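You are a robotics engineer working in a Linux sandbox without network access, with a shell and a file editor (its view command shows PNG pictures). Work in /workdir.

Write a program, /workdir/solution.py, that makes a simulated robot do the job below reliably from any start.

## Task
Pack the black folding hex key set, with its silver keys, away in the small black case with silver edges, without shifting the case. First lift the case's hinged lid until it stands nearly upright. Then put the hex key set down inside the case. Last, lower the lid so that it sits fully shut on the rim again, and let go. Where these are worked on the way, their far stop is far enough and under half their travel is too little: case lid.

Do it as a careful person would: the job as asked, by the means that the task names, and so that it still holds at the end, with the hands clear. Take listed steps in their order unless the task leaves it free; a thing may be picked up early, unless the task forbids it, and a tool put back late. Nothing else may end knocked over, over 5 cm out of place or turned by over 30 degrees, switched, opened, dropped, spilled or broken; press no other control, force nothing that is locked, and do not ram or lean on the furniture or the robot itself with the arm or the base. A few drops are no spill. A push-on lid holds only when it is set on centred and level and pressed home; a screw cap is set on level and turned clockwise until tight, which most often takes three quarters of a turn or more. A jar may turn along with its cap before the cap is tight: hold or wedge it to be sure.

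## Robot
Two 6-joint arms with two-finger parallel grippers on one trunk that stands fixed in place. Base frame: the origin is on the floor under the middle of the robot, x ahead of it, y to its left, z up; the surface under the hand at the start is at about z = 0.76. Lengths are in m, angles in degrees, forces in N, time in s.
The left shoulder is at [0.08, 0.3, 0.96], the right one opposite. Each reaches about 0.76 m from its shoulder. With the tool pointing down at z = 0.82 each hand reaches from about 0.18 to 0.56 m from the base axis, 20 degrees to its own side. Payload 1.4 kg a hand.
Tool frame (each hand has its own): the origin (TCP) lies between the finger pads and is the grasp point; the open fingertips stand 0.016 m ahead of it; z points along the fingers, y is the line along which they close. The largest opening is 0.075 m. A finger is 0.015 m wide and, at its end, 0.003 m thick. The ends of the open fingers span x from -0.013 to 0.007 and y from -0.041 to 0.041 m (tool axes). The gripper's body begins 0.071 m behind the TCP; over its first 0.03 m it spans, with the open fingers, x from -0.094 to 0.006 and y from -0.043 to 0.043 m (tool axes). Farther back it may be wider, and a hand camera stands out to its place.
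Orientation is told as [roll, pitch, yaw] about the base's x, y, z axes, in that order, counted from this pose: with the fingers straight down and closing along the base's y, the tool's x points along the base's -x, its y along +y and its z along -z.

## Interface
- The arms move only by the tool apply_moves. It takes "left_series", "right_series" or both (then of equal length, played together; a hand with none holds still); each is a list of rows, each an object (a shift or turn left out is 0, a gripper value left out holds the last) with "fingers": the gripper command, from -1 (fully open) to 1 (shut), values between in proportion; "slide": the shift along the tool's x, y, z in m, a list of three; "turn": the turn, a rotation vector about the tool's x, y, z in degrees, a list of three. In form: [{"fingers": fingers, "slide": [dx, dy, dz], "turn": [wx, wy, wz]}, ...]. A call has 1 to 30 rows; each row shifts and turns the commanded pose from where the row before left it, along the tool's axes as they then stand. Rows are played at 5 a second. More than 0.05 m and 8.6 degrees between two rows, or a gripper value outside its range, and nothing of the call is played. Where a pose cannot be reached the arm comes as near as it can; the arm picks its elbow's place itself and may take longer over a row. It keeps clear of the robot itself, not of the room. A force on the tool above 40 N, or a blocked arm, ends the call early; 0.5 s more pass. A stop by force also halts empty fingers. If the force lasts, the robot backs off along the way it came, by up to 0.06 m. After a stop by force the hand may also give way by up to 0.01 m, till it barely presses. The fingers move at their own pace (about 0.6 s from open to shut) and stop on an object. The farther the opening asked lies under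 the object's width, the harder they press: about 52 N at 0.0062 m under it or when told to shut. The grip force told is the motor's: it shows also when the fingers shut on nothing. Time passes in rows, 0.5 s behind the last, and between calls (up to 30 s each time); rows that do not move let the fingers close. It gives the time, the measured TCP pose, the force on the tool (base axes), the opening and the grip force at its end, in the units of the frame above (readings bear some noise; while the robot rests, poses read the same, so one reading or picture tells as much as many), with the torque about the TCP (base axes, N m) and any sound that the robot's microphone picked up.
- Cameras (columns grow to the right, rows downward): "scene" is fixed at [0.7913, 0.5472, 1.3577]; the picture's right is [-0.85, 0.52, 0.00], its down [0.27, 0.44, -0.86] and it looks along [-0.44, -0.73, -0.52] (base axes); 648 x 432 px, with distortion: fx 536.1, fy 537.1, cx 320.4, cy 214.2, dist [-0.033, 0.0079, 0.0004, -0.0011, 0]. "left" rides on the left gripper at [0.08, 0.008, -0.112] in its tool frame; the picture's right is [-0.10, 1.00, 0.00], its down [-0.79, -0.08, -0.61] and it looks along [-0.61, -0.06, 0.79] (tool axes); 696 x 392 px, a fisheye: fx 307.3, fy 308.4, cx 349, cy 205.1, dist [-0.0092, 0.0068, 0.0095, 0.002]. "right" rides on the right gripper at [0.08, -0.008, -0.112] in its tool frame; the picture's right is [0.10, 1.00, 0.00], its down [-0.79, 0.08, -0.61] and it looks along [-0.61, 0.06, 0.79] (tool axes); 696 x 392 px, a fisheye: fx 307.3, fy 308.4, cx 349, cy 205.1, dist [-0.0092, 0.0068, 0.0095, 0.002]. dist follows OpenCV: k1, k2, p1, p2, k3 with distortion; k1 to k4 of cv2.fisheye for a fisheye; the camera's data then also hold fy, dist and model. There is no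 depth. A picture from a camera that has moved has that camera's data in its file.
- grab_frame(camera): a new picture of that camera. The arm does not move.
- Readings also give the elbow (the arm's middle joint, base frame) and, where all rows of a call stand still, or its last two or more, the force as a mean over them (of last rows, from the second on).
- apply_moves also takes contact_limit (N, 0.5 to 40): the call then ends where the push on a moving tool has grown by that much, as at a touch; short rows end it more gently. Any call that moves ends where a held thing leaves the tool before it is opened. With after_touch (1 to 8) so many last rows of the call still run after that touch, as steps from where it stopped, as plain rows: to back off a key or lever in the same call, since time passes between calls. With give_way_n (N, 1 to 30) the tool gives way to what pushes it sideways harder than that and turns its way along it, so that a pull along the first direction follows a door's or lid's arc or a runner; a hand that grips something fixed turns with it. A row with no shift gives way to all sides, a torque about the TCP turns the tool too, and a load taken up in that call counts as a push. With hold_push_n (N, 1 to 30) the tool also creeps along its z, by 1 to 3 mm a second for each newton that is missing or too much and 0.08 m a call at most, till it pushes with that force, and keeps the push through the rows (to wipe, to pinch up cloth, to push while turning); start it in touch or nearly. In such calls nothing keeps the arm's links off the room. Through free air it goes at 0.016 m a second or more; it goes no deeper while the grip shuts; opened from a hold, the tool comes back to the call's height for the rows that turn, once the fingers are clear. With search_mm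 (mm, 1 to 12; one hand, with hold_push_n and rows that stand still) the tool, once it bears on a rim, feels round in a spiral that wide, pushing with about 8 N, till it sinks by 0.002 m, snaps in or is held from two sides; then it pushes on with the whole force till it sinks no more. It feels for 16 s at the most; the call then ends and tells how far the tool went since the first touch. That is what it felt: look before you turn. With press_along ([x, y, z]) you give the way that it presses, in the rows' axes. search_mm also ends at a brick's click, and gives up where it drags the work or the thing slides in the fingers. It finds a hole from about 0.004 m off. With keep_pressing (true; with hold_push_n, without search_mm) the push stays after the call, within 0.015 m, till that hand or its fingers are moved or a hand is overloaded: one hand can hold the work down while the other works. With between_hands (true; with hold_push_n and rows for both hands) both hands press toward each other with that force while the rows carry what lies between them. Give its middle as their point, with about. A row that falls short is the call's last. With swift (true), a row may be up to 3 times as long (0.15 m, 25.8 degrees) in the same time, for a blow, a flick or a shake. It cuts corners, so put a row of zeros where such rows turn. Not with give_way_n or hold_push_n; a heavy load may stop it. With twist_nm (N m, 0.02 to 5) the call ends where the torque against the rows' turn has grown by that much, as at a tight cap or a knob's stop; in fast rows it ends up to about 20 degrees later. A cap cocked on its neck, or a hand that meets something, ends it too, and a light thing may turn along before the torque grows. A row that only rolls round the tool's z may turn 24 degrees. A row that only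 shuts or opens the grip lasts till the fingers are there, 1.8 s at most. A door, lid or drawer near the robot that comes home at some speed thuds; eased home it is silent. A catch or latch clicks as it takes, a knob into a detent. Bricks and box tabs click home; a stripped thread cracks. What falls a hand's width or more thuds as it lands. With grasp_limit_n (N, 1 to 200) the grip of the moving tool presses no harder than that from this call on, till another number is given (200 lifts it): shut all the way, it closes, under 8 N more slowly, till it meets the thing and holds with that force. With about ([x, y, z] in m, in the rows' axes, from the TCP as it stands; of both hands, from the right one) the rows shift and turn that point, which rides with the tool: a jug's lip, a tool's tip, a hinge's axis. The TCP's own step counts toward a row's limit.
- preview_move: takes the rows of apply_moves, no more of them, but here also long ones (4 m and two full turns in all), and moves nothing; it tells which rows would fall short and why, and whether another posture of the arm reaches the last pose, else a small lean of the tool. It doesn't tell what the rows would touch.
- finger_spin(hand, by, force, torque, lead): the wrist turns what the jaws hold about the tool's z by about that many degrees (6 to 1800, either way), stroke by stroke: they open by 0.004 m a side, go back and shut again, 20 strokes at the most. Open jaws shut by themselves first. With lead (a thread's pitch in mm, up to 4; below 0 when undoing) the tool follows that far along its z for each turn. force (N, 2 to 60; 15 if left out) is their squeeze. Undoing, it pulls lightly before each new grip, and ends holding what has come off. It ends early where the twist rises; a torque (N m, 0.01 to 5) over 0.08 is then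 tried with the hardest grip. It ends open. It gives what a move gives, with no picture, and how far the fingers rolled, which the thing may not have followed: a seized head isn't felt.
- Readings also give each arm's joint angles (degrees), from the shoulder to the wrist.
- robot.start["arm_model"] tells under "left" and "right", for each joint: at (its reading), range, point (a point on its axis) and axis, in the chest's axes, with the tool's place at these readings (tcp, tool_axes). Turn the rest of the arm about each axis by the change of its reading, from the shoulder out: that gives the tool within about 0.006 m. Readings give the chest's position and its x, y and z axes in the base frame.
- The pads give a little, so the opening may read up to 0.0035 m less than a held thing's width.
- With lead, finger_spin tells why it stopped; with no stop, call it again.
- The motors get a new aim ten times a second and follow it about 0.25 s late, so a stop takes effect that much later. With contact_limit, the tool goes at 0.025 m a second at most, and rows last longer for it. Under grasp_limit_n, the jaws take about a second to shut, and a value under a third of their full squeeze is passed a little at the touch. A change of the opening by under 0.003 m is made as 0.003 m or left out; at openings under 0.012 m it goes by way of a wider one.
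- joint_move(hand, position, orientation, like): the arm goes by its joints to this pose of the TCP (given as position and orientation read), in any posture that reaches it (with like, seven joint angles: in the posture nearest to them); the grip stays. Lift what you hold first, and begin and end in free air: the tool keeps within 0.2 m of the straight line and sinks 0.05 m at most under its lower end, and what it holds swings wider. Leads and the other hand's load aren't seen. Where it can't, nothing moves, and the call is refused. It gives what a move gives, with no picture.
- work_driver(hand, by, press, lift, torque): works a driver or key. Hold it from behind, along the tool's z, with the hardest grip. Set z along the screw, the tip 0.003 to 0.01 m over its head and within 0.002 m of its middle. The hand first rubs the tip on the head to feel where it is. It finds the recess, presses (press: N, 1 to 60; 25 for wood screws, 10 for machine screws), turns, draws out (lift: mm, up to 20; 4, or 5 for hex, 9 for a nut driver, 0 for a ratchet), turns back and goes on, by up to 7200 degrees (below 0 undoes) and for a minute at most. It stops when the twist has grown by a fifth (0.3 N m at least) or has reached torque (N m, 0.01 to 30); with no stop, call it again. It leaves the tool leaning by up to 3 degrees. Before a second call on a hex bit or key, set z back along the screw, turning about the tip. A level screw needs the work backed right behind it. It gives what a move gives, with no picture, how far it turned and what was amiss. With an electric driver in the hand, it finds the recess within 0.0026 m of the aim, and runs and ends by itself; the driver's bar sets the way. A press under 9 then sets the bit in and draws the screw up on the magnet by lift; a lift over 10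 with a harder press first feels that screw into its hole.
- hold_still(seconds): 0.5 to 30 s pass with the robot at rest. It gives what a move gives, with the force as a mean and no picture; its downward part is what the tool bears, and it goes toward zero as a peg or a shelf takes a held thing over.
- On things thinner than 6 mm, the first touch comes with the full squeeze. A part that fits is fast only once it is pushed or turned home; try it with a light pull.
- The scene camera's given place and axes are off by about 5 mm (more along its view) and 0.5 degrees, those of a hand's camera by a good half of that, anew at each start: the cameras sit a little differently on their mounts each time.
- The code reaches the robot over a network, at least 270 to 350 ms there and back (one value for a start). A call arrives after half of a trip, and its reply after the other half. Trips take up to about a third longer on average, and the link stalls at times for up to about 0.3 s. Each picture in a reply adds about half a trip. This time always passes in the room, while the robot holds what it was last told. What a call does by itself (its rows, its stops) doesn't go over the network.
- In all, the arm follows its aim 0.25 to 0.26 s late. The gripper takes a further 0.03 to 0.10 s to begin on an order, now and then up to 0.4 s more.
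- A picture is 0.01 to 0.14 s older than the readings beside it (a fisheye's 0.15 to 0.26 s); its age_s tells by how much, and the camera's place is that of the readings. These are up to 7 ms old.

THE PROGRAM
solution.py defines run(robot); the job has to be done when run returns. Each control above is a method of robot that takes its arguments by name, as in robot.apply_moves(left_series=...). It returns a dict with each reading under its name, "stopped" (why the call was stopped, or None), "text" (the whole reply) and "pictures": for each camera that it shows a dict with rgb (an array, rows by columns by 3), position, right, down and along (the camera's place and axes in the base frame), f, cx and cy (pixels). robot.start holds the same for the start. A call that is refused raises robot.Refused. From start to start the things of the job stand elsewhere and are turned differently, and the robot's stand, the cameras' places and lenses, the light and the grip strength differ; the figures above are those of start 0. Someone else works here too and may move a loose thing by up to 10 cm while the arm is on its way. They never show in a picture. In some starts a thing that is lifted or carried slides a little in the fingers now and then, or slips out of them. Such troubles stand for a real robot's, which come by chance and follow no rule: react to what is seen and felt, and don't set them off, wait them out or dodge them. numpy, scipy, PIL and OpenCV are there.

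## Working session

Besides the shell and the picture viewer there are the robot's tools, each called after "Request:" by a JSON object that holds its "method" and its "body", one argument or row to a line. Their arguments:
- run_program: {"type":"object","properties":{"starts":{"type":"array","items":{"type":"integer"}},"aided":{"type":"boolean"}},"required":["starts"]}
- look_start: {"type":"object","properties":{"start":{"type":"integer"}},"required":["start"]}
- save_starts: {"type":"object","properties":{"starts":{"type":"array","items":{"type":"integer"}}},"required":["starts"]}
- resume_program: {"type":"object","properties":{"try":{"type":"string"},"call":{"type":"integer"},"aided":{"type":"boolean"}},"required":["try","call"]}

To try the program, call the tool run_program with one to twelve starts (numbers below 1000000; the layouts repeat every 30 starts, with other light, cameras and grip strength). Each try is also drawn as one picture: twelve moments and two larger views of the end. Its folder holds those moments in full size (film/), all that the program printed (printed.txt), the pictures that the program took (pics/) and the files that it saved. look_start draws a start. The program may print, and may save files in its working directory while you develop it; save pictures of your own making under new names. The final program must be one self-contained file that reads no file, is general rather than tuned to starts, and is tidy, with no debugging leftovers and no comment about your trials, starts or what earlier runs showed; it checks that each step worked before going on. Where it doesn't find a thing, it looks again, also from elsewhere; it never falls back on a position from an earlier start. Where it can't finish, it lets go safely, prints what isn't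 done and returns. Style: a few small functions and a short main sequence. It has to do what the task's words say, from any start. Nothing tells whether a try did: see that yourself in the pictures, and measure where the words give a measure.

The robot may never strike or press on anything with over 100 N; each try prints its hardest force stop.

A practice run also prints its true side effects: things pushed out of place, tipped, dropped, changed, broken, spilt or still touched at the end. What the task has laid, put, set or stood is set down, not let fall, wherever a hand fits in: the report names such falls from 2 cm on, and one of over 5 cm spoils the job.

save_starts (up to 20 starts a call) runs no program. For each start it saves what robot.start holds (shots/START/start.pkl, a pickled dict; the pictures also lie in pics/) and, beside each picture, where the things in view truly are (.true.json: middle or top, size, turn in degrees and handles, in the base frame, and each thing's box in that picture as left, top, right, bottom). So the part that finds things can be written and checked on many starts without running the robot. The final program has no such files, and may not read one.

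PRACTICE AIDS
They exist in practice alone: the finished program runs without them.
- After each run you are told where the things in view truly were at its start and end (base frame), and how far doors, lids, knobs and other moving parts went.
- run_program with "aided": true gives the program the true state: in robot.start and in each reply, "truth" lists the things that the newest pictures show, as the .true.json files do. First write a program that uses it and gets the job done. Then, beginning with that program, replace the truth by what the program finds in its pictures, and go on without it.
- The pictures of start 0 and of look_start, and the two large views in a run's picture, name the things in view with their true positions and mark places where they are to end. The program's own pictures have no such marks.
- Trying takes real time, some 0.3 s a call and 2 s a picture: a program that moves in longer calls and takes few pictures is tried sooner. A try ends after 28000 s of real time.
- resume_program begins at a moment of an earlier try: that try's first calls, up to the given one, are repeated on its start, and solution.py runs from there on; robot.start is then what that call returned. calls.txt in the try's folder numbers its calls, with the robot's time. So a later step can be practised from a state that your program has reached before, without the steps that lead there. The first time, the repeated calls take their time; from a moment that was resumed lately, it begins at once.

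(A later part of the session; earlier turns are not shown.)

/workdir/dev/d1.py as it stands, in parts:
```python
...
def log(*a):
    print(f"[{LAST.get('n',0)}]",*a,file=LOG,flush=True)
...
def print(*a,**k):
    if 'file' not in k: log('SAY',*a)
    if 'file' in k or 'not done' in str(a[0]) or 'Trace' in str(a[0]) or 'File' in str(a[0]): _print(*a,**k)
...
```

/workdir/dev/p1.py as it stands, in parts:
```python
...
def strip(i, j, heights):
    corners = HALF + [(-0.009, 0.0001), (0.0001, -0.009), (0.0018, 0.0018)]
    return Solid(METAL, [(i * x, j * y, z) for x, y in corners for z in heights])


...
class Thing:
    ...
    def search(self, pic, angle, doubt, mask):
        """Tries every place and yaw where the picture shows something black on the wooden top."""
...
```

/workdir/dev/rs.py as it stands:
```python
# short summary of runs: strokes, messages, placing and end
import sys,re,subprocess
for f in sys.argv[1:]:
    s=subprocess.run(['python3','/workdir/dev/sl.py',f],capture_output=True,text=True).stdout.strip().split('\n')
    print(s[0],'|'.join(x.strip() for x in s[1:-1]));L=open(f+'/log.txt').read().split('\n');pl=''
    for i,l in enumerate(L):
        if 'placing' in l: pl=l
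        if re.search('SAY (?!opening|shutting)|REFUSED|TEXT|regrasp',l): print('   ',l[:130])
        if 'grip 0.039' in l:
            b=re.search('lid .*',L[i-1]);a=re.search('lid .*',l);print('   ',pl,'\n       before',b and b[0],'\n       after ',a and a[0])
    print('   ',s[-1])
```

Request:
{"method": "run_program", "body": {
  "starts": [25,8,17,11],
  "aided": true
}}

```text
start 25: the program ran to its end; ended at 419 s after 195 calls; force stops 0; side effects: none; picture: runs/021_start25/film.png
truly, at the start (base frame, m): case lid middle [0.65, 0.025, 0.861], turned to -0.0 degrees (shut 0.0, open 88.0); folding hex key set middle [0.503, -0.042, 0.77], turned -147.0 degrees; instrument case middle [0.65, 0.025, 0.805], turned 89.0 degrees; mode switch middle [0.526, -0.351, 0.823], slid to 0.0 (shut 0.0, open 0.016); cycle key middle [0.553, -0.321, 0.82], slid to -0.0 (shut 0.0, open 0.003); printed wedge middle [0.383, -0.169, 0.764], turned -135.0 degrees; driver power switch middle [0.556, -0.38, 0.823], slid to 0.0 (shut 0.0, open 0.016); close key middle [0.576, -0.298, 0.82], slid to -0.0 (shut 0.0, open 0.003); steel base plate middle [0.425, -0.456, 0.766], turned -135.0 degrees; claw driver middle [0.573, -0.332, 0.788], turned -135.0 degrees; open key middle [0.6, -0.274, 0.82], slid to -0.0 (shut 0.0, open 0.003); thinnest hex key middle [0.495, -0.057, 0.782], turned to 17.0 degrees (shut 0.0, open 180.0); thin hex key middle [0.496, -0.052, 0.782], turned to 13.0 degrees (shut 0.0, open 180.0); thick hex key middle [0.496, -0.045, 0.781], turned to 9.0 degrees (shut 0.0, open 180.0); thickest hex key middle [0.496, -0.038, 0.779], turned to 3.8 degrees (shut 0.0, open 180.0); wooden test cylinder middle [0.725, -0.378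, 0.815], turned -135.0 degrees
truly, at the end (base frame, m): case lid middle [0.634, 0.016, 0.861], turned to -0.0 degrees (shut 0.0, open 88.0); folding hex key set middle [0.634, 0.006, 0.78], turned 85.0 degrees; instrument case middle [0.633, 0.016, 0.805], turned 98.0 degrees; mode switch middle [0.526, -0.351, 0.823], slid to 0.0 (shut 0.0, open 0.016); printed wedge middle [0.383, -0.169, 0.764], turned -135.0 degrees; cycle key middle [0.553, -0.321, 0.82], slid to -0.0 (shut 0.0, open 0.003); steel base plate middle [0.425, -0.456, 0.766], turned -135.0 degrees; driver power switch middle [0.556, -0.38, 0.823], slid to 0.0 (shut 0.0, open 0.016); close key middle [0.576, -0.298, 0.82], slid to -0.0 (shut 0.0, open 0.003); open key middle [0.6, -0.274, 0.82], slid to -0.0 (shut 0.0, open 0.003); claw driver middle [0.573, -0.332, 0.788], turned -135.0 degrees; plain carton middle [0.484, -0.694, 1.02], turned -107.0 degrees
truly, parts that move: case lid turns from 0 (shut) to 88 (open) degrees: -0 at the start, -0 to 88 on the way, -0 at the end; mode switch slides from 0 (shut) to 16 (open) mm: 0 at the start, 0 to 0 on the way, 0 at the end; cycle key slides from 0 (shut) to 3 (open) mm: -0 at the start, -0 to -0 on the way, -0 at the end; driver power switch slides from 0 (shut) to 16 (open) mm: 0 at the start, 0 to 0 on the way, 0 at the end; close key slides from 0 (shut) to 3 (open) mm: -0 at the start, -0 to -0 on the way, -0 at the end; open key slides from 0 (shut) to 3 (open) mm: -0 at the start, -0 to -0 on the way, -0 at the end; thinnest hex key turns from 0 (shut) to 180 (open) degrees: 17 at the start, 11.8 to 17 on the way, 11.8 at the end; thin hex key turns from 0 (shut) to 180 (open) degrees: 13 at the start, 12.7 to 13 on the way, 12.7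 at the end

start 8: the program ran to its end; ended at 645 s after 289 calls; force stops 0; side effects: none; picture: runs/021_start8/film.png
truly, at the start (base frame, m): case lid middle [0.728, 0.059, 0.861], turned to -0.0 degrees (shut 0.0, open 88.0); folding hex key set middle [0.554, -0.016, 0.77], turned 95.0 degrees; instrument case middle [0.728, 0.059, 0.805], turned 93.0 degrees; cycle key middle [0.482, -0.392, 0.82], slid to -0.0 (shut 0.0, open 0.003); close key middle [0.506, -0.368, 0.82], slid to -0.0 (shut 0.0, open 0.003); mode switch middle [0.455, -0.421, 0.823], slid to 0.0 (shut 0.0, open 0.016); open key middle [0.529, -0.345, 0.82], slid to -0.0 (shut 0.0, open 0.003); printed wedge middle [0.312, -0.24, 0.764], turned -135.0 degrees; claw driver middle [0.502, -0.403, 0.788], turned -135.0 degrees; driver power switch middle [0.485, -0.451, 0.823], slid to 0.0 (shut 0.0, open 0.016); steel base plate middle [0.354, -0.527, 0.766], turned -135.0 degrees; wooden test cylinder middle [0.654, -0.449, 0.815], turned -135.0 degrees; thin hex key middle [0.549, -0.005, 0.782], turned to 13.0 degrees (shut 0.0, open 180.0); thick hex key middle [0.555, -0.008, 0.781], turned to 9.0 degrees (shut 0.0, open 180.0); thinnest hex key middle [0.544, -0.002, 0.782], turned to 17.0 degrees (shut 0.0, open 180.0); thickest hex key middle [0.561, -0.011, 0.779], turned to 3.8 degrees (shut 0.0, open 180.0)
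truly, at the end (base frame, m): case lid middle [0.705, 0.04, 0.861], turned to -0.0 degrees (shut 0.0, open 88.0); instrument case middle [0.705, 0.04, 0.805], turned 110.0 degrees; printed wedge middle [0.312, -0.24, 0.764], turned -135.0 degrees; mode switch middle [0.455, -0.421, 0.823], slid to 0.0 (shut 0.0, open 0.016); cycle key middle [0.482, -0.392, 0.82], slid to -0.0 (shut 0.0, open 0.003); close key middle [0.506, -0.368, 0.82], slid to -0.0 (shut 0.0, open 0.003); driver power switch middle [0.485, -0.451, 0.823], slid to 0.0 (shut 0.0, open 0.016); open key middle [0.529, -0.345, 0.82], slid to -0.0 (shut 0.0, open 0.003); claw driver middle [0.502, -0.403, 0.788], turned -135.0 degrees; steel base plate middle [0.354, -0.527, 0.766], turned -135.0 degrees
truly, parts that move: case lid turns from 0 (shut) to 88 (open) degrees: -0 at the start, -0 to 88 on the way, -0 at the end; cycle key slides from 0 (shut) to 3 (open) mm: -0 at the start, -0 to -0 on the way, -0 at the end; close key slides from 0 (shut) to 3 (open) mm: -0 at the start, -0 to -0 on the way, -0 at the end; mode switch slides from 0 (shut) to 16 (open) mm: 0 at the start, 0 to 0 on the way, 0 at the end; open key slides from 0 (shut) to 3 (open) mm: -0 at the start, -0 to -0 on the way, -0 at the end; driver power switch slides from 0 (shut) to 16 (open) mm: 0 at the start, 0 to 0 on the way, 0 at the end; thin hex key turns from 0 (shut) to 180 (open) degrees: 13 at the start, 12.1 to 13 on the way, 12.1 at the end; thick hex key turns from 0 (shut) to 180 (open) degrees: 9 at the start, 5.3 to 9 on the way, 5.3 at the end

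start 17: the program ran to its end; ended at 408 s after 190 calls; force stops 0; side effects: hex set on the floor; picture: runs/021_start17/film.png
truly, at the start (base frame, m): case lid middle [0.706, 0.033, 0.861], turned to -0.0 degrees (shut 0.0, open 88.0); folding hex key set middle [0.602, 0.121, 0.77], turned -87.0 degrees; instrument case middle [0.706, 0.033, 0.805], turned -102.0 degrees; mode switch middle [0.491, -0.386, 0.823], slid to 0.0 (shut 0.0, open 0.016); cycle key middle [0.518, -0.356, 0.82], slid to -0.0 (shut 0.0, open 0.003); close key middle [0.541, -0.333, 0.82], slid to -0.0 (shut 0.0, open 0.003); printed wedge middle [0.347, -0.204, 0.764], turned -135.0 degrees; open key middle [0.564, -0.31, 0.82], slid to -0.0 (shut 0.0, open 0.003); driver power switch middle [0.52, -0.416, 0.823], slid to 0.0 (shut 0.0, open 0.016); claw driver middle [0.537, -0.368, 0.788], turned -135.0 degrees; steel base plate middle [0.39, -0.491, 0.766], turned -135.0 degrees; thickest hex key middle [0.595, 0.117, 0.779], turned to 3.8 degrees (shut 0.0, open 180.0); thick hex key middle [0.601, 0.113, 0.781], turned to 9.0 degrees (shut 0.0, open 180.0); thin hex key middle [0.607, 0.11, 0.782], turned to 13.0 degrees (shut 0.0, open 180.0); thinnest hex key middle [0.611, 0.107, 0.782], turned to 17.0 degrees (shut 0.0, open 180.0); wooden test cylinder middle [0.689, -0.414, 0.815], turned -135.0 degrees
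truly, at the end (base frame, m): case lid middle [0.702, 0.038, 0.861], turned to -0.0 degrees (shut 0.0, open 88.0); instrument case middle [0.702, 0.037, 0.805], turned -103.0 degrees; printed wedge middle [0.347, -0.204, 0.764], turned -135.0 degrees; mode switch middle [0.491, -0.386, 0.823], slid to 0.0 (shut 0.0, open 0.016); cycle key middle [0.518, -0.356, 0.82], slid to -0.0 (shut 0.0, open 0.003); close key middle [0.541, -0.333, 0.82], slid to -0.0 (shut 0.0, open 0.003); driver power switch middle [0.52, -0.416, 0.823], slid to 0.0 (shut 0.0, open 0.016); open key middle [0.564, -0.31, 0.82], slid to -0.0 (shut 0.0, open 0.003); steel base plate middle [0.39, -0.491, 0.766], turned -135.0 degrees; claw driver middle [0.537, -0.368, 0.788], turned -135.0 degrees
truly, parts that move: case lid turns from 0 (shut) to 88 (open) degrees: -0 at the start, -0 to 87.1 on the way, -0 at the end; mode switch slides from 0 (shut) to 16 (open) mm: 0 at the start, 0 to 0 on the way, 0 at the end; cycle key slides from 0 (shut) to 3 (open) mm: -0 at the start, -0 to -0 on the way, -0 at the end; close key slides from 0 (shut) to 3 (open) mm: -0 at the start, -0 to -0 on the way, -0 at the end; open key slides from 0 (shut) to 3 (open) mm: -0 at the start, -0 to -0 on the way, -0 at the end; driver power switch slides from 0 (shut) to 16 (open) mm: 0 at the start, 0 to 0 on the way, 0 at the end; thickest hex key turns from 0 (shut) to 180 (open) degrees: 3.8 at the start, 3.5 to 3.8 on the way, 3.5 at the end; thick hex key turns from 0 (shut) to 180 (open) degrees: 9 at the start, 8.9 to 9 on the way, 8.9 at the end

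start 11: the program ran to its end; ended at 354 s after 168 calls; force stops 0; side effects: none; picture: runs/021_start11/film.png
truly, at the start (base frame, m): case lid middle [0.708, 0.055, 0.861], turned to -0.0 degrees (shut 0.0, open 88.0); folding hex key set middle [0.53, 0.107, 0.77], turned -9.0 degrees; instrument case middle [0.708, 0.054, 0.805], turned -146.0 degrees; mode switch middle [0.455, -0.351, 0.823], slid to 0.0 (shut 0.0, open 0.016); cycle key middle [0.482, -0.321, 0.82], slid to -0.0 (shut 0.0, open 0.003); close key middle [0.506, -0.298, 0.82], slid to -0.0 (shut 0.0, open 0.003); driver power switch middle [0.485, -0.38, 0.823], slid to 0.0 (shut 0.0, open 0.016); claw driver middle [0.502, -0.332, 0.788], turned -135.0 degrees; open key middle [0.529, -0.274, 0.82], slid to -0.0 (shut 0.0, open 0.003); printed wedge middle [0.312, -0.169, 0.764], turned -135.0 degrees; steel base plate middle [0.354, -0.456, 0.766], turned -135.0 degrees; thinnest hex key middle [0.546, 0.113, 0.782], turned to 17.0 degrees (shut 0.0, open 180.0); thin hex key middle [0.541, 0.11, 0.782], turned to 13.0 degrees (shut 0.0, open 180.0); thick hex key middle [0.537, 0.105, 0.781], turned to 9.0 degrees (shut 0.0, open 180.0); thickest hex key middle [0.532, 0.099, 0.779], turned to 3.8 degrees (shut 0.0, open 180.0); wooden test cylinder middle [0.654, -0.378, 0.815], turned -135.0 degrees
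truly, at the end (base frame, m): case lid middle [0.708, 0.053, 0.861], turned to -0.0 degrees (shut 0.0, open 88.0); folding hex key set middle [0.707, 0.043, 0.78], turned 33.0 degrees; instrument case middle [0.708, 0.053, 0.805], turned -146.0 degrees; mode switch middle [0.455, -0.351, 0.823], slid to 0.0 (shut 0.0, open 0.016); cycle key middle [0.482, -0.321, 0.82], slid to -0.0 (shut 0.0, open 0.003); driver power switch middle [0.485, -0.38, 0.823], slid to 0.0 (shut 0.0, open 0.016); close key middle [0.506, -0.298, 0.82], slid to -0.0 (shut 0.0, open 0.003); printed wedge middle [0.312, -0.169, 0.764], turned -135.0 degrees; open key middle [0.529, -0.274, 0.82], slid to -0.0 (shut 0.0, open 0.003); steel base plate middle [0.354, -0.456, 0.766], turned -135.0 degrees; claw driver middle [0.502, -0.332, 0.788], turned -135.0 degrees; plain carton middle [0.413, -0.694, 1.02], turned -107.0 degrees; wooden test cylinder middle [0.654, -0.378, 0.815], turned -135.0 degrees; supply carton middle [0.423, -0.689, 0.894], turned -107.0 degrees; flat mailer middle [0.439, -0.612, 0.781], turned -107.0 degrees
truly, parts that move: case lid turns from 0 (shut) to 88 (open) degrees: -0 at the start, -0 to 88 on the way, -0 at the end; mode switch slides from 0 (shut) to 16 (open) mm: 0 at the start, 0 to 0 on the way, 0 at the end; cycle key slides from 0 (shut) to 3 (open) mm: -0 at the start, -0 to -0 on the way, -0 at the end; close key slides from 0 (shut) to 3 (open) mm: -0 at the start, -0 to -0 on the way, -0 at the end; driver power switch slides from 0 (shut) to 16 (open) mm: 0 at the start, 0 to 0 on the way, 0 at the end; open key slides from 0 (shut) to 3 (open) mm: -0 at the start, -0 to -0 on the way, -0 at the end; thinnest hex key turns from 0 (shut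) to 180 (open) degrees: 17 at the start, 11 to 17 on the way, 11 at the end; thin hex key turns from 0 (shut) to 180 (open) degrees: 13 at the start, 12.5 to 13 on the way, 12.5 at the end
```

```bash
cd /workdir; python3 dev/rs.py runs/021_*
```

```text
== runs/021_start11 5 pinch l p69 g47 -0->44 d[1. 1.] y0 z0|34 lift l p0 g86 44->88 d[0. 0.] y0 z0|125 push r p13 g-3 88->-0 d[0. 0.] y0 z0
    [41] REFUSED joint_move it found no way there; nothing moved
    [111] placing [171.4 -50.0 -23.5 13.0 -0.0] low 14 mid [13.0 -0.0 58.7] 
       before lid 88 case [0.6 0.8 0.0] y0 hex [11.9 -2.0 59.0] y171 t45 
       after  lid 88 case [0.6 0.8 0.0] y0 hex [6.4 7.7 20.0] y178 t90
    [168] end lid -0 case [0.6 0.8 0.0] y0 hex [6.4 7.7 20.0] y179 t90
== runs/021_start17 5 pinch l p60 g47 -0->44 d[0. 0.] y-1 z0|36 lift l p3 g86 44->87 d[0. 0.] y0 z0|122 pinch l p74 g37 87->29 d[-3. -5.] y0 z0|156 push r p32 g-3 29->-0 d[0. 0.] y0 z0
    [43] REFUSED joint_move it found no way there; nothing moved
    [85] SAY putting the hex key set in: stopped (left hand): the held thing left the tool; the commanded pose is now the measured one
    [118] SAY putting the hex key set in: the set has slipped out
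    [190] end lid -0 case [-3.1 -4.7 0.0] y-1 hex [-136.6 -106.4 -745.0] y175 t90
== runs/021_start25 5 pinch r p-60 g47 -0->44 d[-3.  4.] y0 z0|40 lift l p-2 g86 44->76 d[-8.  8.] y6 z0|70 lift l p-2 g86 76->88 d[1. 3.] y3 z0|157 push r p40 g-3 88->-0 d[0. 1.] y0 z0
    [98] regrasp 18.6 left [-4.5 36.2 -0.3 3.8 3.6 6.1 101.5]
    [142] placing [1.3 46.9 1.0 15.0 -9.3] low 48 mid [15.0 -9.3 88.3] 
       before lid 88 case [-10.3 14.8 0.0] y9 hex [11.2 -6.6 84.0] y0 t41 
       after  lid 88 case [-9.3 15.8 0.0] y9 hex [-9.9 1.4 20.0] y-13 t90
    [195] end lid -0 case [-9.3 16.8 0.0] y9 hex [-10.0 0.4 20.0] y-13 t90
== runs/021_start8 5 pinch l p-80 g47 -0->40 d[4. 4.] y0 z0|41 lift l p-1 g86 40->51 d[-10.  10.] y6 z0|72 lift l p-1 g86 51->33 d[ 1. -2.] y1 z7|103 lift l p-1 g86 33->59 d[-7.  5.] y4 z0|135 lift l p-6 g86 59->78 d[-5.  6.] y5 z0|163 lift l p7 g86 78->88 d[0. 1.] y1 z0|248 push l p36 g-3 88->-0 d[0. 1.] y1 z0
    [79] REFUSED joint_move it found no way there; nothing moved
    [189] regrasp 31.0 right [-13.6 -33.2 0.5 -4.0 -82.2 -87.7 16.6]
    [235] placing [0.6 44.1 -2.9 15.1 -9.0] low 94 mid [15.1 -9.0 133.5] 
       before lid 88 case [-16.8 23.9 0.0] y17 hex [14.0 -8.3 132.0] y-1 t44 
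       after  lid 88 case [-17.8 23.0 0.0] y16 hex [7.3 2.8 15.0] y2 t0
    [289] end lid -0 case [-17.8 24.0 0.0] y17 hex [8.3 2.3 15.0] y1 t0
```

```bash
cd /workdir; awk -F'[][]' '$2>=68 && $2<=123' runs/021_start17/log.txt | cut -c1-175
```

```text
[68] l travel [-18.0 51.0 36.0 59.0 -11.0 60.0] [-0.1 -0.9 1.8 -1.1 0.3 0.2]
[70] l hex  12 q0.79 [-5.2 3.0 0.5 0.4 0.2 -0.0 0.1 0.0] a0.0 lid 87 case [0.0 0.0 0.0] y-1 hex [-62.3 -121.1 10.0] y16 t0
[70] pickplan left 16.3 [33.7 -34.7 0.9 17.9 6.3 -16.6 36.5 6.1 0.8]
[71] l grip 0.05 {} -> 0.0498 lid 87 case [0.0 0.0 0.0] y-1 hex [-62.3 -121.1 10.0] y16 t0
[72] l travel [-18.0 49.0 59.0 25.0 -26.0 68.0] [-0.2 0.7 -0.4 -0.1 0.5 -0.4]
[73]   move [-0.4 0.3 -1.5] 49.8 [6.1 -2.2 0.4] lid 87 case [0.0 0.0 0.0] y-1 hex [-62.3 -121.1 10.0] y16 t0
[75] l hex  3 q0.71 [-0.1 2.8 1.0 0.2 0.0 -0.1 0.3 0.0] a0.0 lid 87 case [0.0 0.0 0.0] y-1 hex [-62.3 -121.1 10.0] y16 t0
[77]   move [-1.5 -0.2 1.3] 49.8 [-6.6 1.6 -0.6] lid 87 case [0.0 0.0 0.0] y-1 hex [-62.3 -121.1 10.0] y16 t0
[79] l hex  3 q0.67 [-0.5 -0.2 0.0 0.0 0.0 0.1 0.0 0.0] a0.0 lid 87 case [0.0 0.0 0.0] y-1 hex [-62.3 -121.1 10.0] y16 t0
[80]   move [0.0 -0.3 -1.1] 49.8 [0.0 0.5 1.9] lid 87 case [0.0 0.0 0.0] y-1 hex [-62.3 -121.1 10.0] y16 t0
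[81] l grip 0 {'force': 40} -> 0.0329 lid 87 case [0.0 0.0 0.0] y-1 hex [-62.3 -121.1 11.0] y16 t1
[82]   move [-4.2 2.4 -6.8] 31.4 [-0.5 -0.1 -4.1] lid 87 case [0.0 0.0 0.0] y-1 hex [-62.6 -124.3 47.0] y16 t6
[84] l load q0.29 [2.1 -0.0 8.1 -0.4 -0.3 -0.1]  lid 87 case [0.0 0.0 0.0] y-1 hex [-62.6 -124.3 48.0] y16 t6
[84] placing [5.5 -30.5 30.4 -3.0 -3.5] low 48 mid [-3.0 -3.5 85.5]
[85] STOP stopped (left hand): the held thing left the tool; the commanded pose is now the measured one
[85] SAY putting the hex key set in: stopped (left hand): the held thing left the tool; the commanded pose is now the measured one
[87] l load q0.14 [-4.5 -0.3 -0.0 -1.3 21.3 -0.6]  lid 87 case [0.0 0.0 0.0] y-1 hex [-139.6 -111.2 -745.0] y175 t90
[87] placing [8.4 -26.9 32.1 -5.1 -0.2] low 50 mid [-5.1 -0.2 85.0]
[88] l travel [-21.0 38.0 47.0 51.0 -28.0 47.0] [0.3 1.1 -0.3 0.4 -0.4 0.1]
[90] l case 12 q0.75 [1.6 -1.3 -0.2 -0.5 0.1 0.2 -0.1 -0.7] a86.6 lid 87 case [0.0 0.0 0.0] y-1 hex [-139.6 -111.2 -745.0] y175 t90
[92] l load q0.19 [-5.5 -0.1 0.4 -0.7 22.2 -0.2]  lid 87 case [0.0 0.0 0.0] y-1 hex [-139.6 -111.2 -745.0] y175 t90
[92] placing [7.2 -28.9 31.4 -0.1 -0.2] low 48 mid [-0.1 -0.2 84.3]
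[95] l travel [-17.0 68.0 13.0 21.0 -49.0 53.0] [-0.1 -0.7 -0.1 -0.1 0.3 -0.1]
[97]   move [1.1 -1.4 22.2] 0.0 [-4.0 1.4 -0.9] lid 87 case [0.0 0.0 0.0] y-1 hex [-139.6 -111.2 -745.0] y175 t90
[99] l case 3 q0.72 [8.3 2.8 1.2 0.2 0.4 -0.4 -0.7 0.2] a86.8 lid 87 case [0.0 0.0 0.0] y-1 hex [-139.6 -111.2 -745.0] y175 t90
[101] l load q0.13 [-2.5 -0.2 -1.8 -0.6 23.1 -0.4]  lid 87 case [0.0 0.0 0.0] y-1 hex [-139.6 -111.2 -745.0] y175 t90
[101] placing [9.8 -29.4 31.5 0.4 -0.9] low 48 mid [0.4 -0.9 84.3]
[103]   move [-0.1 0.9 8.1] 0.0 [9.1 -2.8 -1.1] lid 87 case [0.0 0.0 0.0] y-1 hex [-139.6 -111.2 -745.0] y175 t90
[105] l case 3 q0.73 [-0.7 5.5 -0.9 -0.0 -0.0 -0.2 -0.5 -0.0] a86.8 lid 87 case [0.0 0.0 0.0] y-1 hex [-139.6 -111.2 -745.0] y175 t90
[107] l load q0.12 [2.0 -0.2 -2.3 -0.7 11.0 -0.3]  lid 87 case [0.0 0.0 0.0] y-1 hex [-139.6 -111.2 -745.0] y175 t90
[107] placing [9.2 -29.5 31.5 -1.1 -1.2] low 48 mid [-1.1 -1.2 84.3]
[109]   move [-0.1 -0.2 6.3] 0.0 [12.1 -3.3 -0.3] lid 87 case [0.0 0.0 0.0] y-1 hex [-139.6 -111.2 -745.0] y175 t90
[111] l case 3 q0.78 [-4.4 -5.8 -1.3 0.3 0.2 -0.3 -0.2 -0.6] a86.2 lid 87 case [0.0 0.0 0.0] y-1 hex [-139.6 -111.2 -745.0] y175 t90
[113] l load q0.13 [-2.2 -0.2 -0.3 -0.6 9.8 -0.3]  lid 87 case [0.0 0.0 0.0] y-1 hex [-139.6 -111.2 -745.0] y175 t90
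[113] placing [8.6 -29.5 31.5 -1.5 -1.5] low 48 mid [-1.5 -1.5 84.3]
[115]   move [1.2 0.9 -0.3] 0.0 [0.6 0.5 1.4] lid 87 case [0.0 0.0 0.0] y-1 hex [-139.6 -111.2 -745.0] y175 t90
[116]   move [-0.1 -0.0 0.8] 0.0 [-10.6 2.9 1.6] lid 87 case [0.0 0.0 0.0] y-1 hex [-139.6 -111.2 -745.0] y175 t90
[118]   move [0.1 0.1 0.5] 0.0 [4.6 -0.9 -2.5] lid 87 case [0.0 0.0 0.0] y-1 hex [-139.6 -111.2 -745.0] y175 t90
[118] SAY putting the hex key set in: the set has slipped out
[119]   move [-0.5 -0.8 4.2] 0.0 [-8.2 2.3 -2.4] lid 87 case [0.0 0.0 0.0] y-1 hex [-139.6 -111.2 -745.0] y175 t90
[120]   move [0.7 0.2 4.3] 0.0 [-11.0 3.8 -0.5] lid 87 case [0.0 0.0 0.0] y-1 hex [-139.6 -111.2 -745.0] y175 t90
[121] r travel [0.0 -50.0 116.0 40.0 0.0 0.0] [-0.1 -0.1 -0.3 0.3 -0.0 -0.2]
[122] search hex key set 0 q0.30 [442.4 -230.2 760.0 193.8 -0.0 0.0 0.0 0.0]
[122] search hex key set 90 q0.36 [803.2 173.1 760.0 49.5 0.0 -0.0 -0.0 90.0]
[122] search hex key set -90 q0.40 [805.2 173.6 760.0 230.3 -0.0 -0.0 -0.0 -90.0]
[122] search hex key set 180 q0.26 [467.7 -86.7 760.0 240.8 -0.0 -0.0 -0.0 180.0]
[122] plan pinch left 2.2 37.13385865797392 [-0.2 74.0 0.0 -0.1 -1.0 0.0]
[123] l grip 0.075 {} -> 0.0749 lid 87 case [0.0 0.0 0.0] y-1 hex [-139.6 -111.2 -745.0] y175 t90
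```

View /workdir/runs/021_start17/views.png

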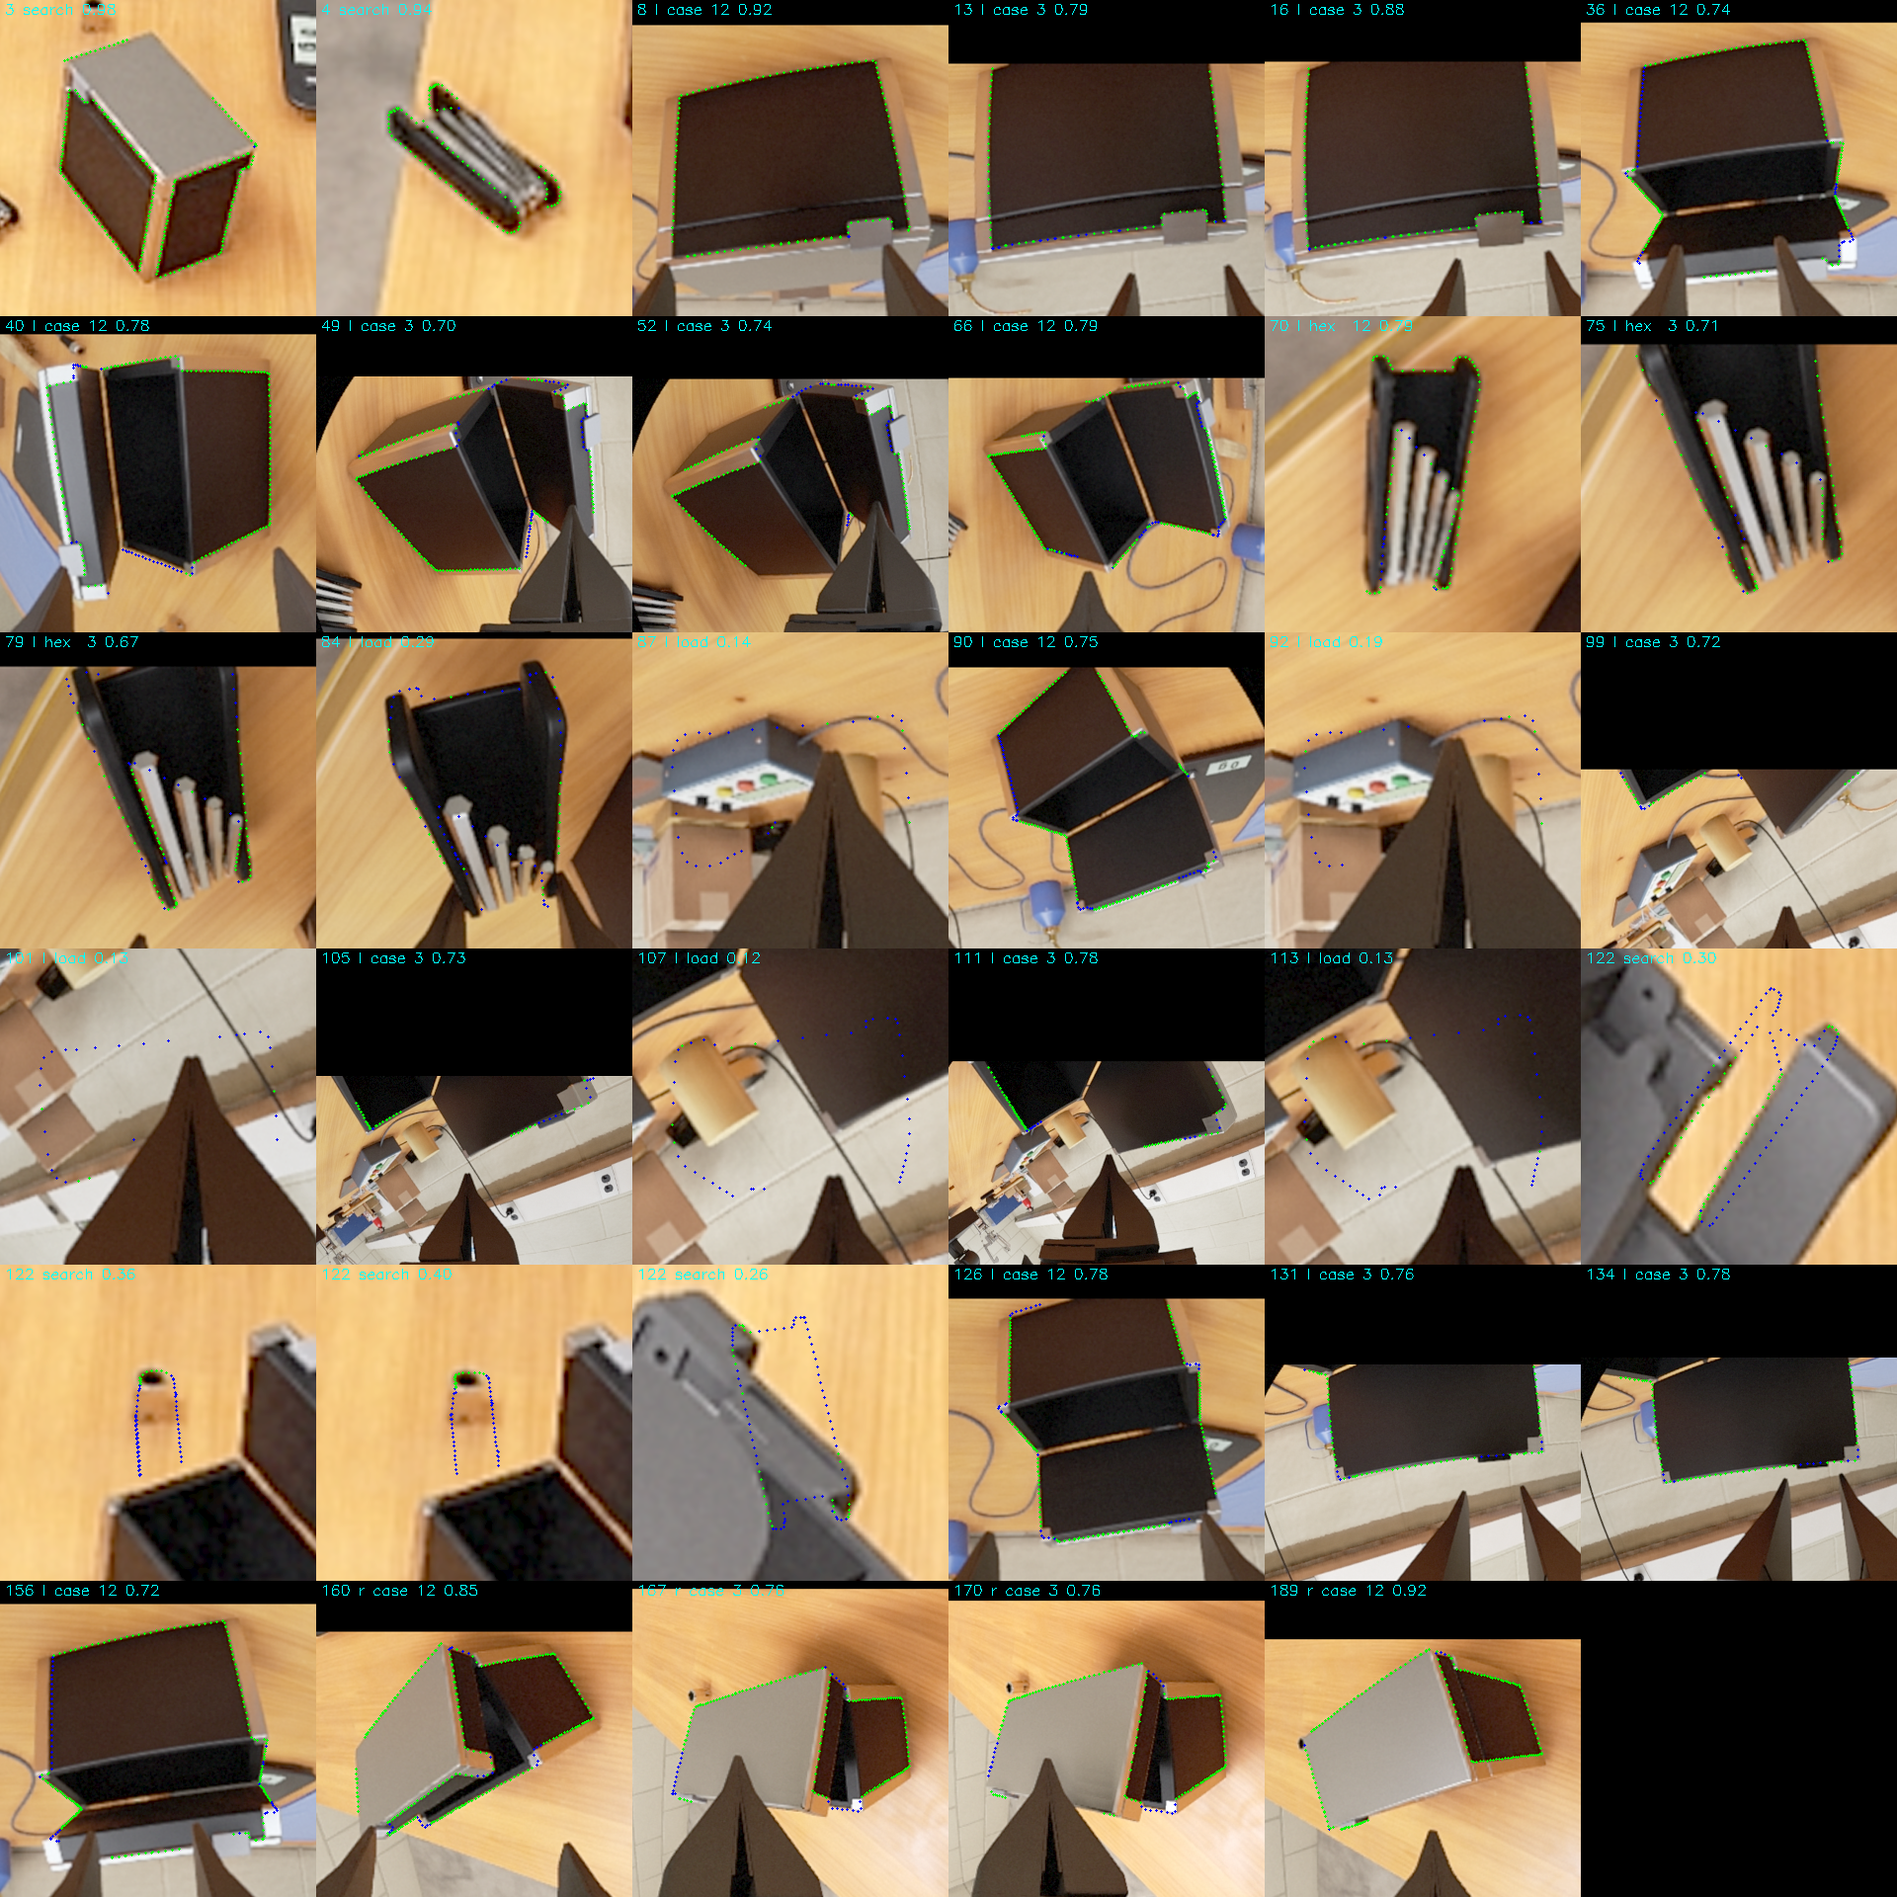

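```bash
cd /workdir; for r in runs/01[6789]* runs/021*; do echo "$r $(grep -E 'load q' $r/log.txt | sed -E 's/.*load q([0-9.]+) \[([^]]*)\].*/\1/' | head -8 | tr '\n' ' ') $(grep pickplan $r/log.txt | tail -1 | cut -d'[' -f3 | cut -c1-24)"; done; grep -l "left the tool" runs/*/log.txt; python3 - <<'E'
import re,glob,numpy as np
for f in sorted(glob.glob('/workdir/runs/*/log.txt')):
    last=None;prev=''
    for l in open(f):
        m=re.search(r'case \[(.*?)\]',l)
        if m and 'lid' in l:
            try: p=np.array(m[1].split(),float)
            except: continue
            if last is not None and len(p)==3 and np.linalg.norm(p-last)>30: print(f[14:],prev[:70].strip(),'=>',l[:150].strip())
            if len(p)==3: last=p
        prev=l
E
```

```text
runs/016_start21  
runs/016_start24  
runs/016_start25  
runs/016_start3  
runs/017_start0 0.61 0.74 0.63 0.65  -36.8 -42.1 0.8 -17.5 17
runs/017_start25 0.67 0.51 0.31 0.18  36.6 31.0 0.2 18.6 220.6
runs/017_start29 0.47 0.43 0.45 0.39  -29.0 -34.0 0.2 18.5 4.6
runs/017_start9 0.78 0.64 0.75 0.38  -36.5 -37.9 0.8 8.1 184.
runs/018_start20 0.69 0.58 0.44 0.71 0.70 0.71 0.55 0.49  35.9 -21.1 0.3 -0.3 -1.2
runs/018_start28 0.67 0.52 0.65 0.46 0.36 0.60 0.69 0.64  35.2 -14.8 0.6 -0.7 7.2 
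runs/018_start6 0.65 0.54 0.49 0.41  -29.6 -35.9 0.7 -12.5 17
runs/018_start9 0.69 0.61 0.66 0.58 0.69 0.51 0.53  -31.4 7.1 -0.4 -17.4 168
runs/019_start20 0.36 0.49 0.21 0.34  -36.2 -37.3 0.8 0.5 -4.0
runs/019_start23 0.54 0.56 0.27 0.38  -37.0 -35.9 -0.3 -17.8 -
runs/019_start25 0.49 0.56 0.60 0.58 0.48 0.56 0.47 0.57  -2.4 20.2 -0.7 8.9 7.7 5
runs/019_start8 0.55 0.75 0.69 0.44 0.62 0.73 0.79 0.71  -37.0 28.5 -0.8 -6.7 14.
runs/021_start11 0.37 0.43 0.34 0.31 0.31  36.9 -15.2 1.0 -16.8 171
runs/021_start17 0.29 0.14 0.19 0.13 0.12 0.13  33.7 -34.7 0.9 17.9 6.3 
runs/021_start25 0.50 0.45 0.46 0.39 0.45  -30.9 32.4 -0.3 14.2 5.4
runs/021_start8 0.72 0.70 0.68 0.69 0.71  27.3 33.0 -0.7 -2.8 3.1 
runs/015_start21/log.txt
runs/015_start8/log.txt
runs/016_start21/log.txt
runs/016_start3/log.txt
runs/017_start25/log.txt
runs/018_start9/log.txt
runs/019_start20/log.txt
runs/021_start17/log.txt
015_start11/log.txt [10] l travel [-10.0 55.0 83.0 -46.0 -3.0 -95.0] [0.1 0.1 0.1 -0.0 0.2 => [11]   move [-1.2 0.6 -1.8] 0.0 [-8.5 1.5 4.2] lid -0 case [88.3 16.4 0.0] y-1 hex [32.4 -159.4 10.0] y138 t0
016_start21/log.txt [7] l travel [-40.0 27.0 95.0 -19.0 -14.0 5.0] [-0.0 0.7 -0.4 0.2 0.3 => [8]   move [-2.9 0.2 0.4] 34.1 [-5.6 6.0 0.8] lid -0 case [10.4 -72.8 0.0] y-1 hex [-159.9 -46.0 10.0] y-60 t0
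019_start25/log.txt [139] l travel [-6.0 53.0 35.0 43.0 -23.0 18.0] [0.6 0.4 0.4 0.2 0.1 0 => [140] l case 12 q0.27 [0.4 35.7 25.2 -0.5 0.3 0.1 -0.1 6.3] a90.6 lid 88 case [51.6 21.9 0.0] y29 hex [105.5 -55.0 120.0] y32 t18
```

```bash
cd /workdir; awk -F'[][]' '$2>=36 && $2<=72' runs/021_start25/log.txt | sed 's/ hex .*//' | cut -c1-150; awk -F'[][]' '$2>=40 && $2<=72' runs/021_start8/log.txt | sed 's/ hex .*//' | cut -c1-150
```

```text
[38] r travel [14.0 46.0 43.0 36.0 31.0 20.0] [-0.2 -0.4 0.4 -0.2 0.0 -0.0]
[40] r case 12 q0.83 [-6.3 -2.0 -4.9 0.4 0.5 -0.6 0.4 19.0] a44.0 lid 44 case [-3.1 3.9 0.0] y0
[40] r grip 0.034 {} -> 0.0336 lid 44 case [-3.1 3.9 0.0] y0
[40] plan lift left 3.2 86.0 [-45.7 -2.1 -75.1 -0.0 1.0 0.1]
[40] l grip 0.075 {} -> 0.0752 lid 44 case [-3.1 3.9 0.0] y0
[42] l travel [-1.0 50.0 57.0 24.0 -50.0 -52.0] [0.2 -0.5 0.9 -1.1 0.2 0.3]
[44] l case 12 q0.88 [6.9 -4.6 -3.6 1.7 1.5 1.1 -1.7 5.0] a45.0 lid 44 case [-3.1 3.9 0.0] y0
[45] l grip 0 {} -> 0.0 lid 44 case [-3.1 3.9 0.0] y0
[48] l travel [-2.0 65.0 59.0 -44.0 -79.0 89.0] [0.2 0.3 -0.6 -1.2 0.0 -1.0]
[49]   move [-0.6 1.2 -0.1] 0.0 [6.4 0.2 -2.7] lid 44 case [-3.1 3.9 0.0] y0
[51] l case 3 q0.70 [-1.3 -3.4 2.1 0.0 0.3 0.0 1.4 -0.7] a44.3 lid 44 case [-3.1 3.9 0.0] y0
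[52]   move [0.2 -1.7 0.6] 0.0 [1.7 -0.3 -0.8] lid 44 case [-3.1 3.9 0.0] y0
[54] l case 3 q0.79 [-0.0 0.4 2.4 0.2 0.2 -0.2 0.2 -0.4] a43.8 lid 44 case [-3.1 3.9 0.0] y0
[56]   move [-0.2 0.7 -3.4] 0.0 [-2.9 0.2 -1.2] lid 45 case [-3.1 3.9 0.0] y0
[57]   move [4.1 5.9 0.6] 0.0 [5.7 0.5 -3.4] lid 45 case [-3.1 3.9 0.0] y0
[58]   move [0.4 1.7 -1.6] 0.0 [6.6 0.0 -3.5] lid 48 case [-7.1 6.9 0.0] y2
[59]   move [-0.4 -1.3 2.0] 0.0 [-2.1 1.8 0.8] lid 56 case [-10.1 6.8 0.0] y2
[60]   move [1.6 0.2 1.8] 0.0 [5.7 -0.6 -2.9] lid 58 case [-10.1 7.8 0.0] y3
[61]   move [-2.3 -0.5 -2.5] 0.0 [3.6 1.5 -1.7] lid 60 case [-10.2 10.8 0.0] y5
[62]   move [-0.3 -0.8 6.8] 0.0 [0.5 0.3 -1.1] lid 67 case [-11.2 10.8 0.0] y5
[63]   move [-0.7 -0.3 -4.8] 0.0 [1.7 0.1 1.4] lid 70 case [-11.2 11.8 0.0] y6
[64]   move [-0.2 -0.8 2.2] 0.0 [3.5 0.7 -2.0] lid 73 case [-11.2 11.8 0.0] y6
[65]   move [-4.0 -1.9 -1.7] 0.0 [1.1 0.6 -2.6] lid 76 case [-11.2 11.8 0.0] y6
[65] r grip 0.034 {} -> 0.0336 lid 76 case [-11.2 11.8 0.0] y6
[68] l travel [-15.0 19.0 92.0 7.0 -29.0 102.0] [-0.1 -0.6 0.6 -0.4 -0.4 -0.2]
[70] l case 12 q0.71 [-10.0 -7.3 -1.7 4.6 -0.0 -1.6 -0.2 21.8] a76.8 lid 76 case [-11.2 11.8 0.0] y6
[70] r grip 0.034 {} -> 0.0336 lid 76 case [-11.2 11.8 0.0] y6
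[70] plan lift left 1.7 86.0 [-55.5 -2.3 -91.8 0.0 1.0 0.0]
[71] l grip 0.075 {} -> 0.0748 lid 76 case [-11.2 11.8 0.0] y6
[72] l travel [-11.0 31.0 70.0 23.0 -25.0 -71.0] [-0.2 -0.7 0.5 -0.4 -0.1 0.1]
[41] l case 12 q0.77 [-7.4 -3.1 -0.8 -1.5 0.2 0.2 -0.5 -0.0] a40.0 lid 40 case [4.2 3.8 0.0] y0
[41] plan lift left 5.2 86.0 [-27.5 -0.6 -84.0 -0.3 1.0 0.1]
[42] l grip 0.075 {} -> 0.0744 lid 40 case [4.2 3.8 0.0] y0
[43] l travel [1.0 56.0 44.0 25.0 -43.0 -64.0] [0.1 -0.9 0.7 0.1 0.5 0.4]
[45] l case 12 q0.81 [-1.3 2.0 1.8 -0.0 -0.1 0.1 0.4 -7.9] a47.1 lid 40 case [4.2 3.8 0.0] y0
[46] l grip 0 {} -> 0.0 lid 40 case [4.2 3.8 0.0] y0
[49] l travel [3.0 86.0 18.0 -22.0 -52.0 -101.0] [-0.2 -1.1 1.8 -0.6 0.3 -0.0]
[50]   move [-1.3 0.7 -1.6] 0.0 [10.9 -0.2 -3.4] lid 40 case [4.2 3.8 0.0] y0
[52] l case 3 q0.82 [-0.5 2.3 -3.8 0.5 0.3 -0.4 -0.9 1.4] a42.0 lid 40 case [4.2 3.8 0.0] y0
[53]   move [0.5 1.2 2.8] 0.0 [15.4 -0.4 -6.1] lid 40 case [4.2 3.8 0.0] y0
[55] l case 3 q0.79 [-1.3 -0.3 -2.6 -0.1 -0.3 0.1 -0.0 -0.2] a41.9 lid 40 case [4.2 3.8 0.0] y0
[57]   move [0.0 2.6 -3.6] 0.0 [2.7 1.1 -2.6] lid 36 case [3.2 3.8 0.0] y0
[58]   move [2.9 3.5 1.7] 0.0 [6.8 0.5 -3.2] lid 35 case [-1.8 4.1 0.0] y-1
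[59]   move [0.1 0.7 -1.5] 0.0 [3.7 1.6 -2.8] lid 35 case [-4.7 6.3 0.0] y0
[60]   move [1.3 -0.1 4.3] 0.0 [4.3 1.3 -1.4] lid 40 case [-4.6 7.3 0.0] y1
[61]   move [-0.1 -0.2 -0.9] 0.0 [-1.9 0.2 -1.5] lid 43 case [-5.6 8.3 0.0] y1
[62]   move [-0.4 -0.7 -2.7] 0.0 [4.5 0.6 -2.2] lid 46 case [-5.5 10.3 0.0] y3
[63]   move [-2.3 -1.3 -1.5] 0.0 [1.7 0.4 -1.4] lid 50 case [-5.4 12.3 0.0] y5
[64]   move [-1.5 -0.6 -2.5] 0.0 [1.7 0.7 -0.1] lid 51 case [-5.3 13.3 0.0] y6
[65]   move [-2.0 -1.5 -1.2] 0.0 [4.0 0.4 -3.2] lid 51 case [-6.3 13.3 0.0] y6
[66]   move [0.3 -0.4 3.4] 0.0 [-6.7 0.0 3.1] lid 51 case [-6.3 13.3 0.0] y6
[67]   move [0.0 -2.9 1.1] 0.0 [6.0 0.2 -3.1] lid 51 case [-6.3 13.3 0.0] y6
[70] l travel [-8.0 33.0 71.0 16.0 -20.0 -84.0] [0.0 -0.9 -0.6 -0.2 -0.4 -0.0]
[72] l case 12 q0.94 [-10.4 -15.6 -1.6 5.5 0.4 -0.8 0.6 10.1] a50.1 lid 51 case [-6.3 13.3 0.0] y6
[72] plan lift left 3.7 86.0 [-36.9 -1.0 -64.6 -0.1 1.0 0.1]
```

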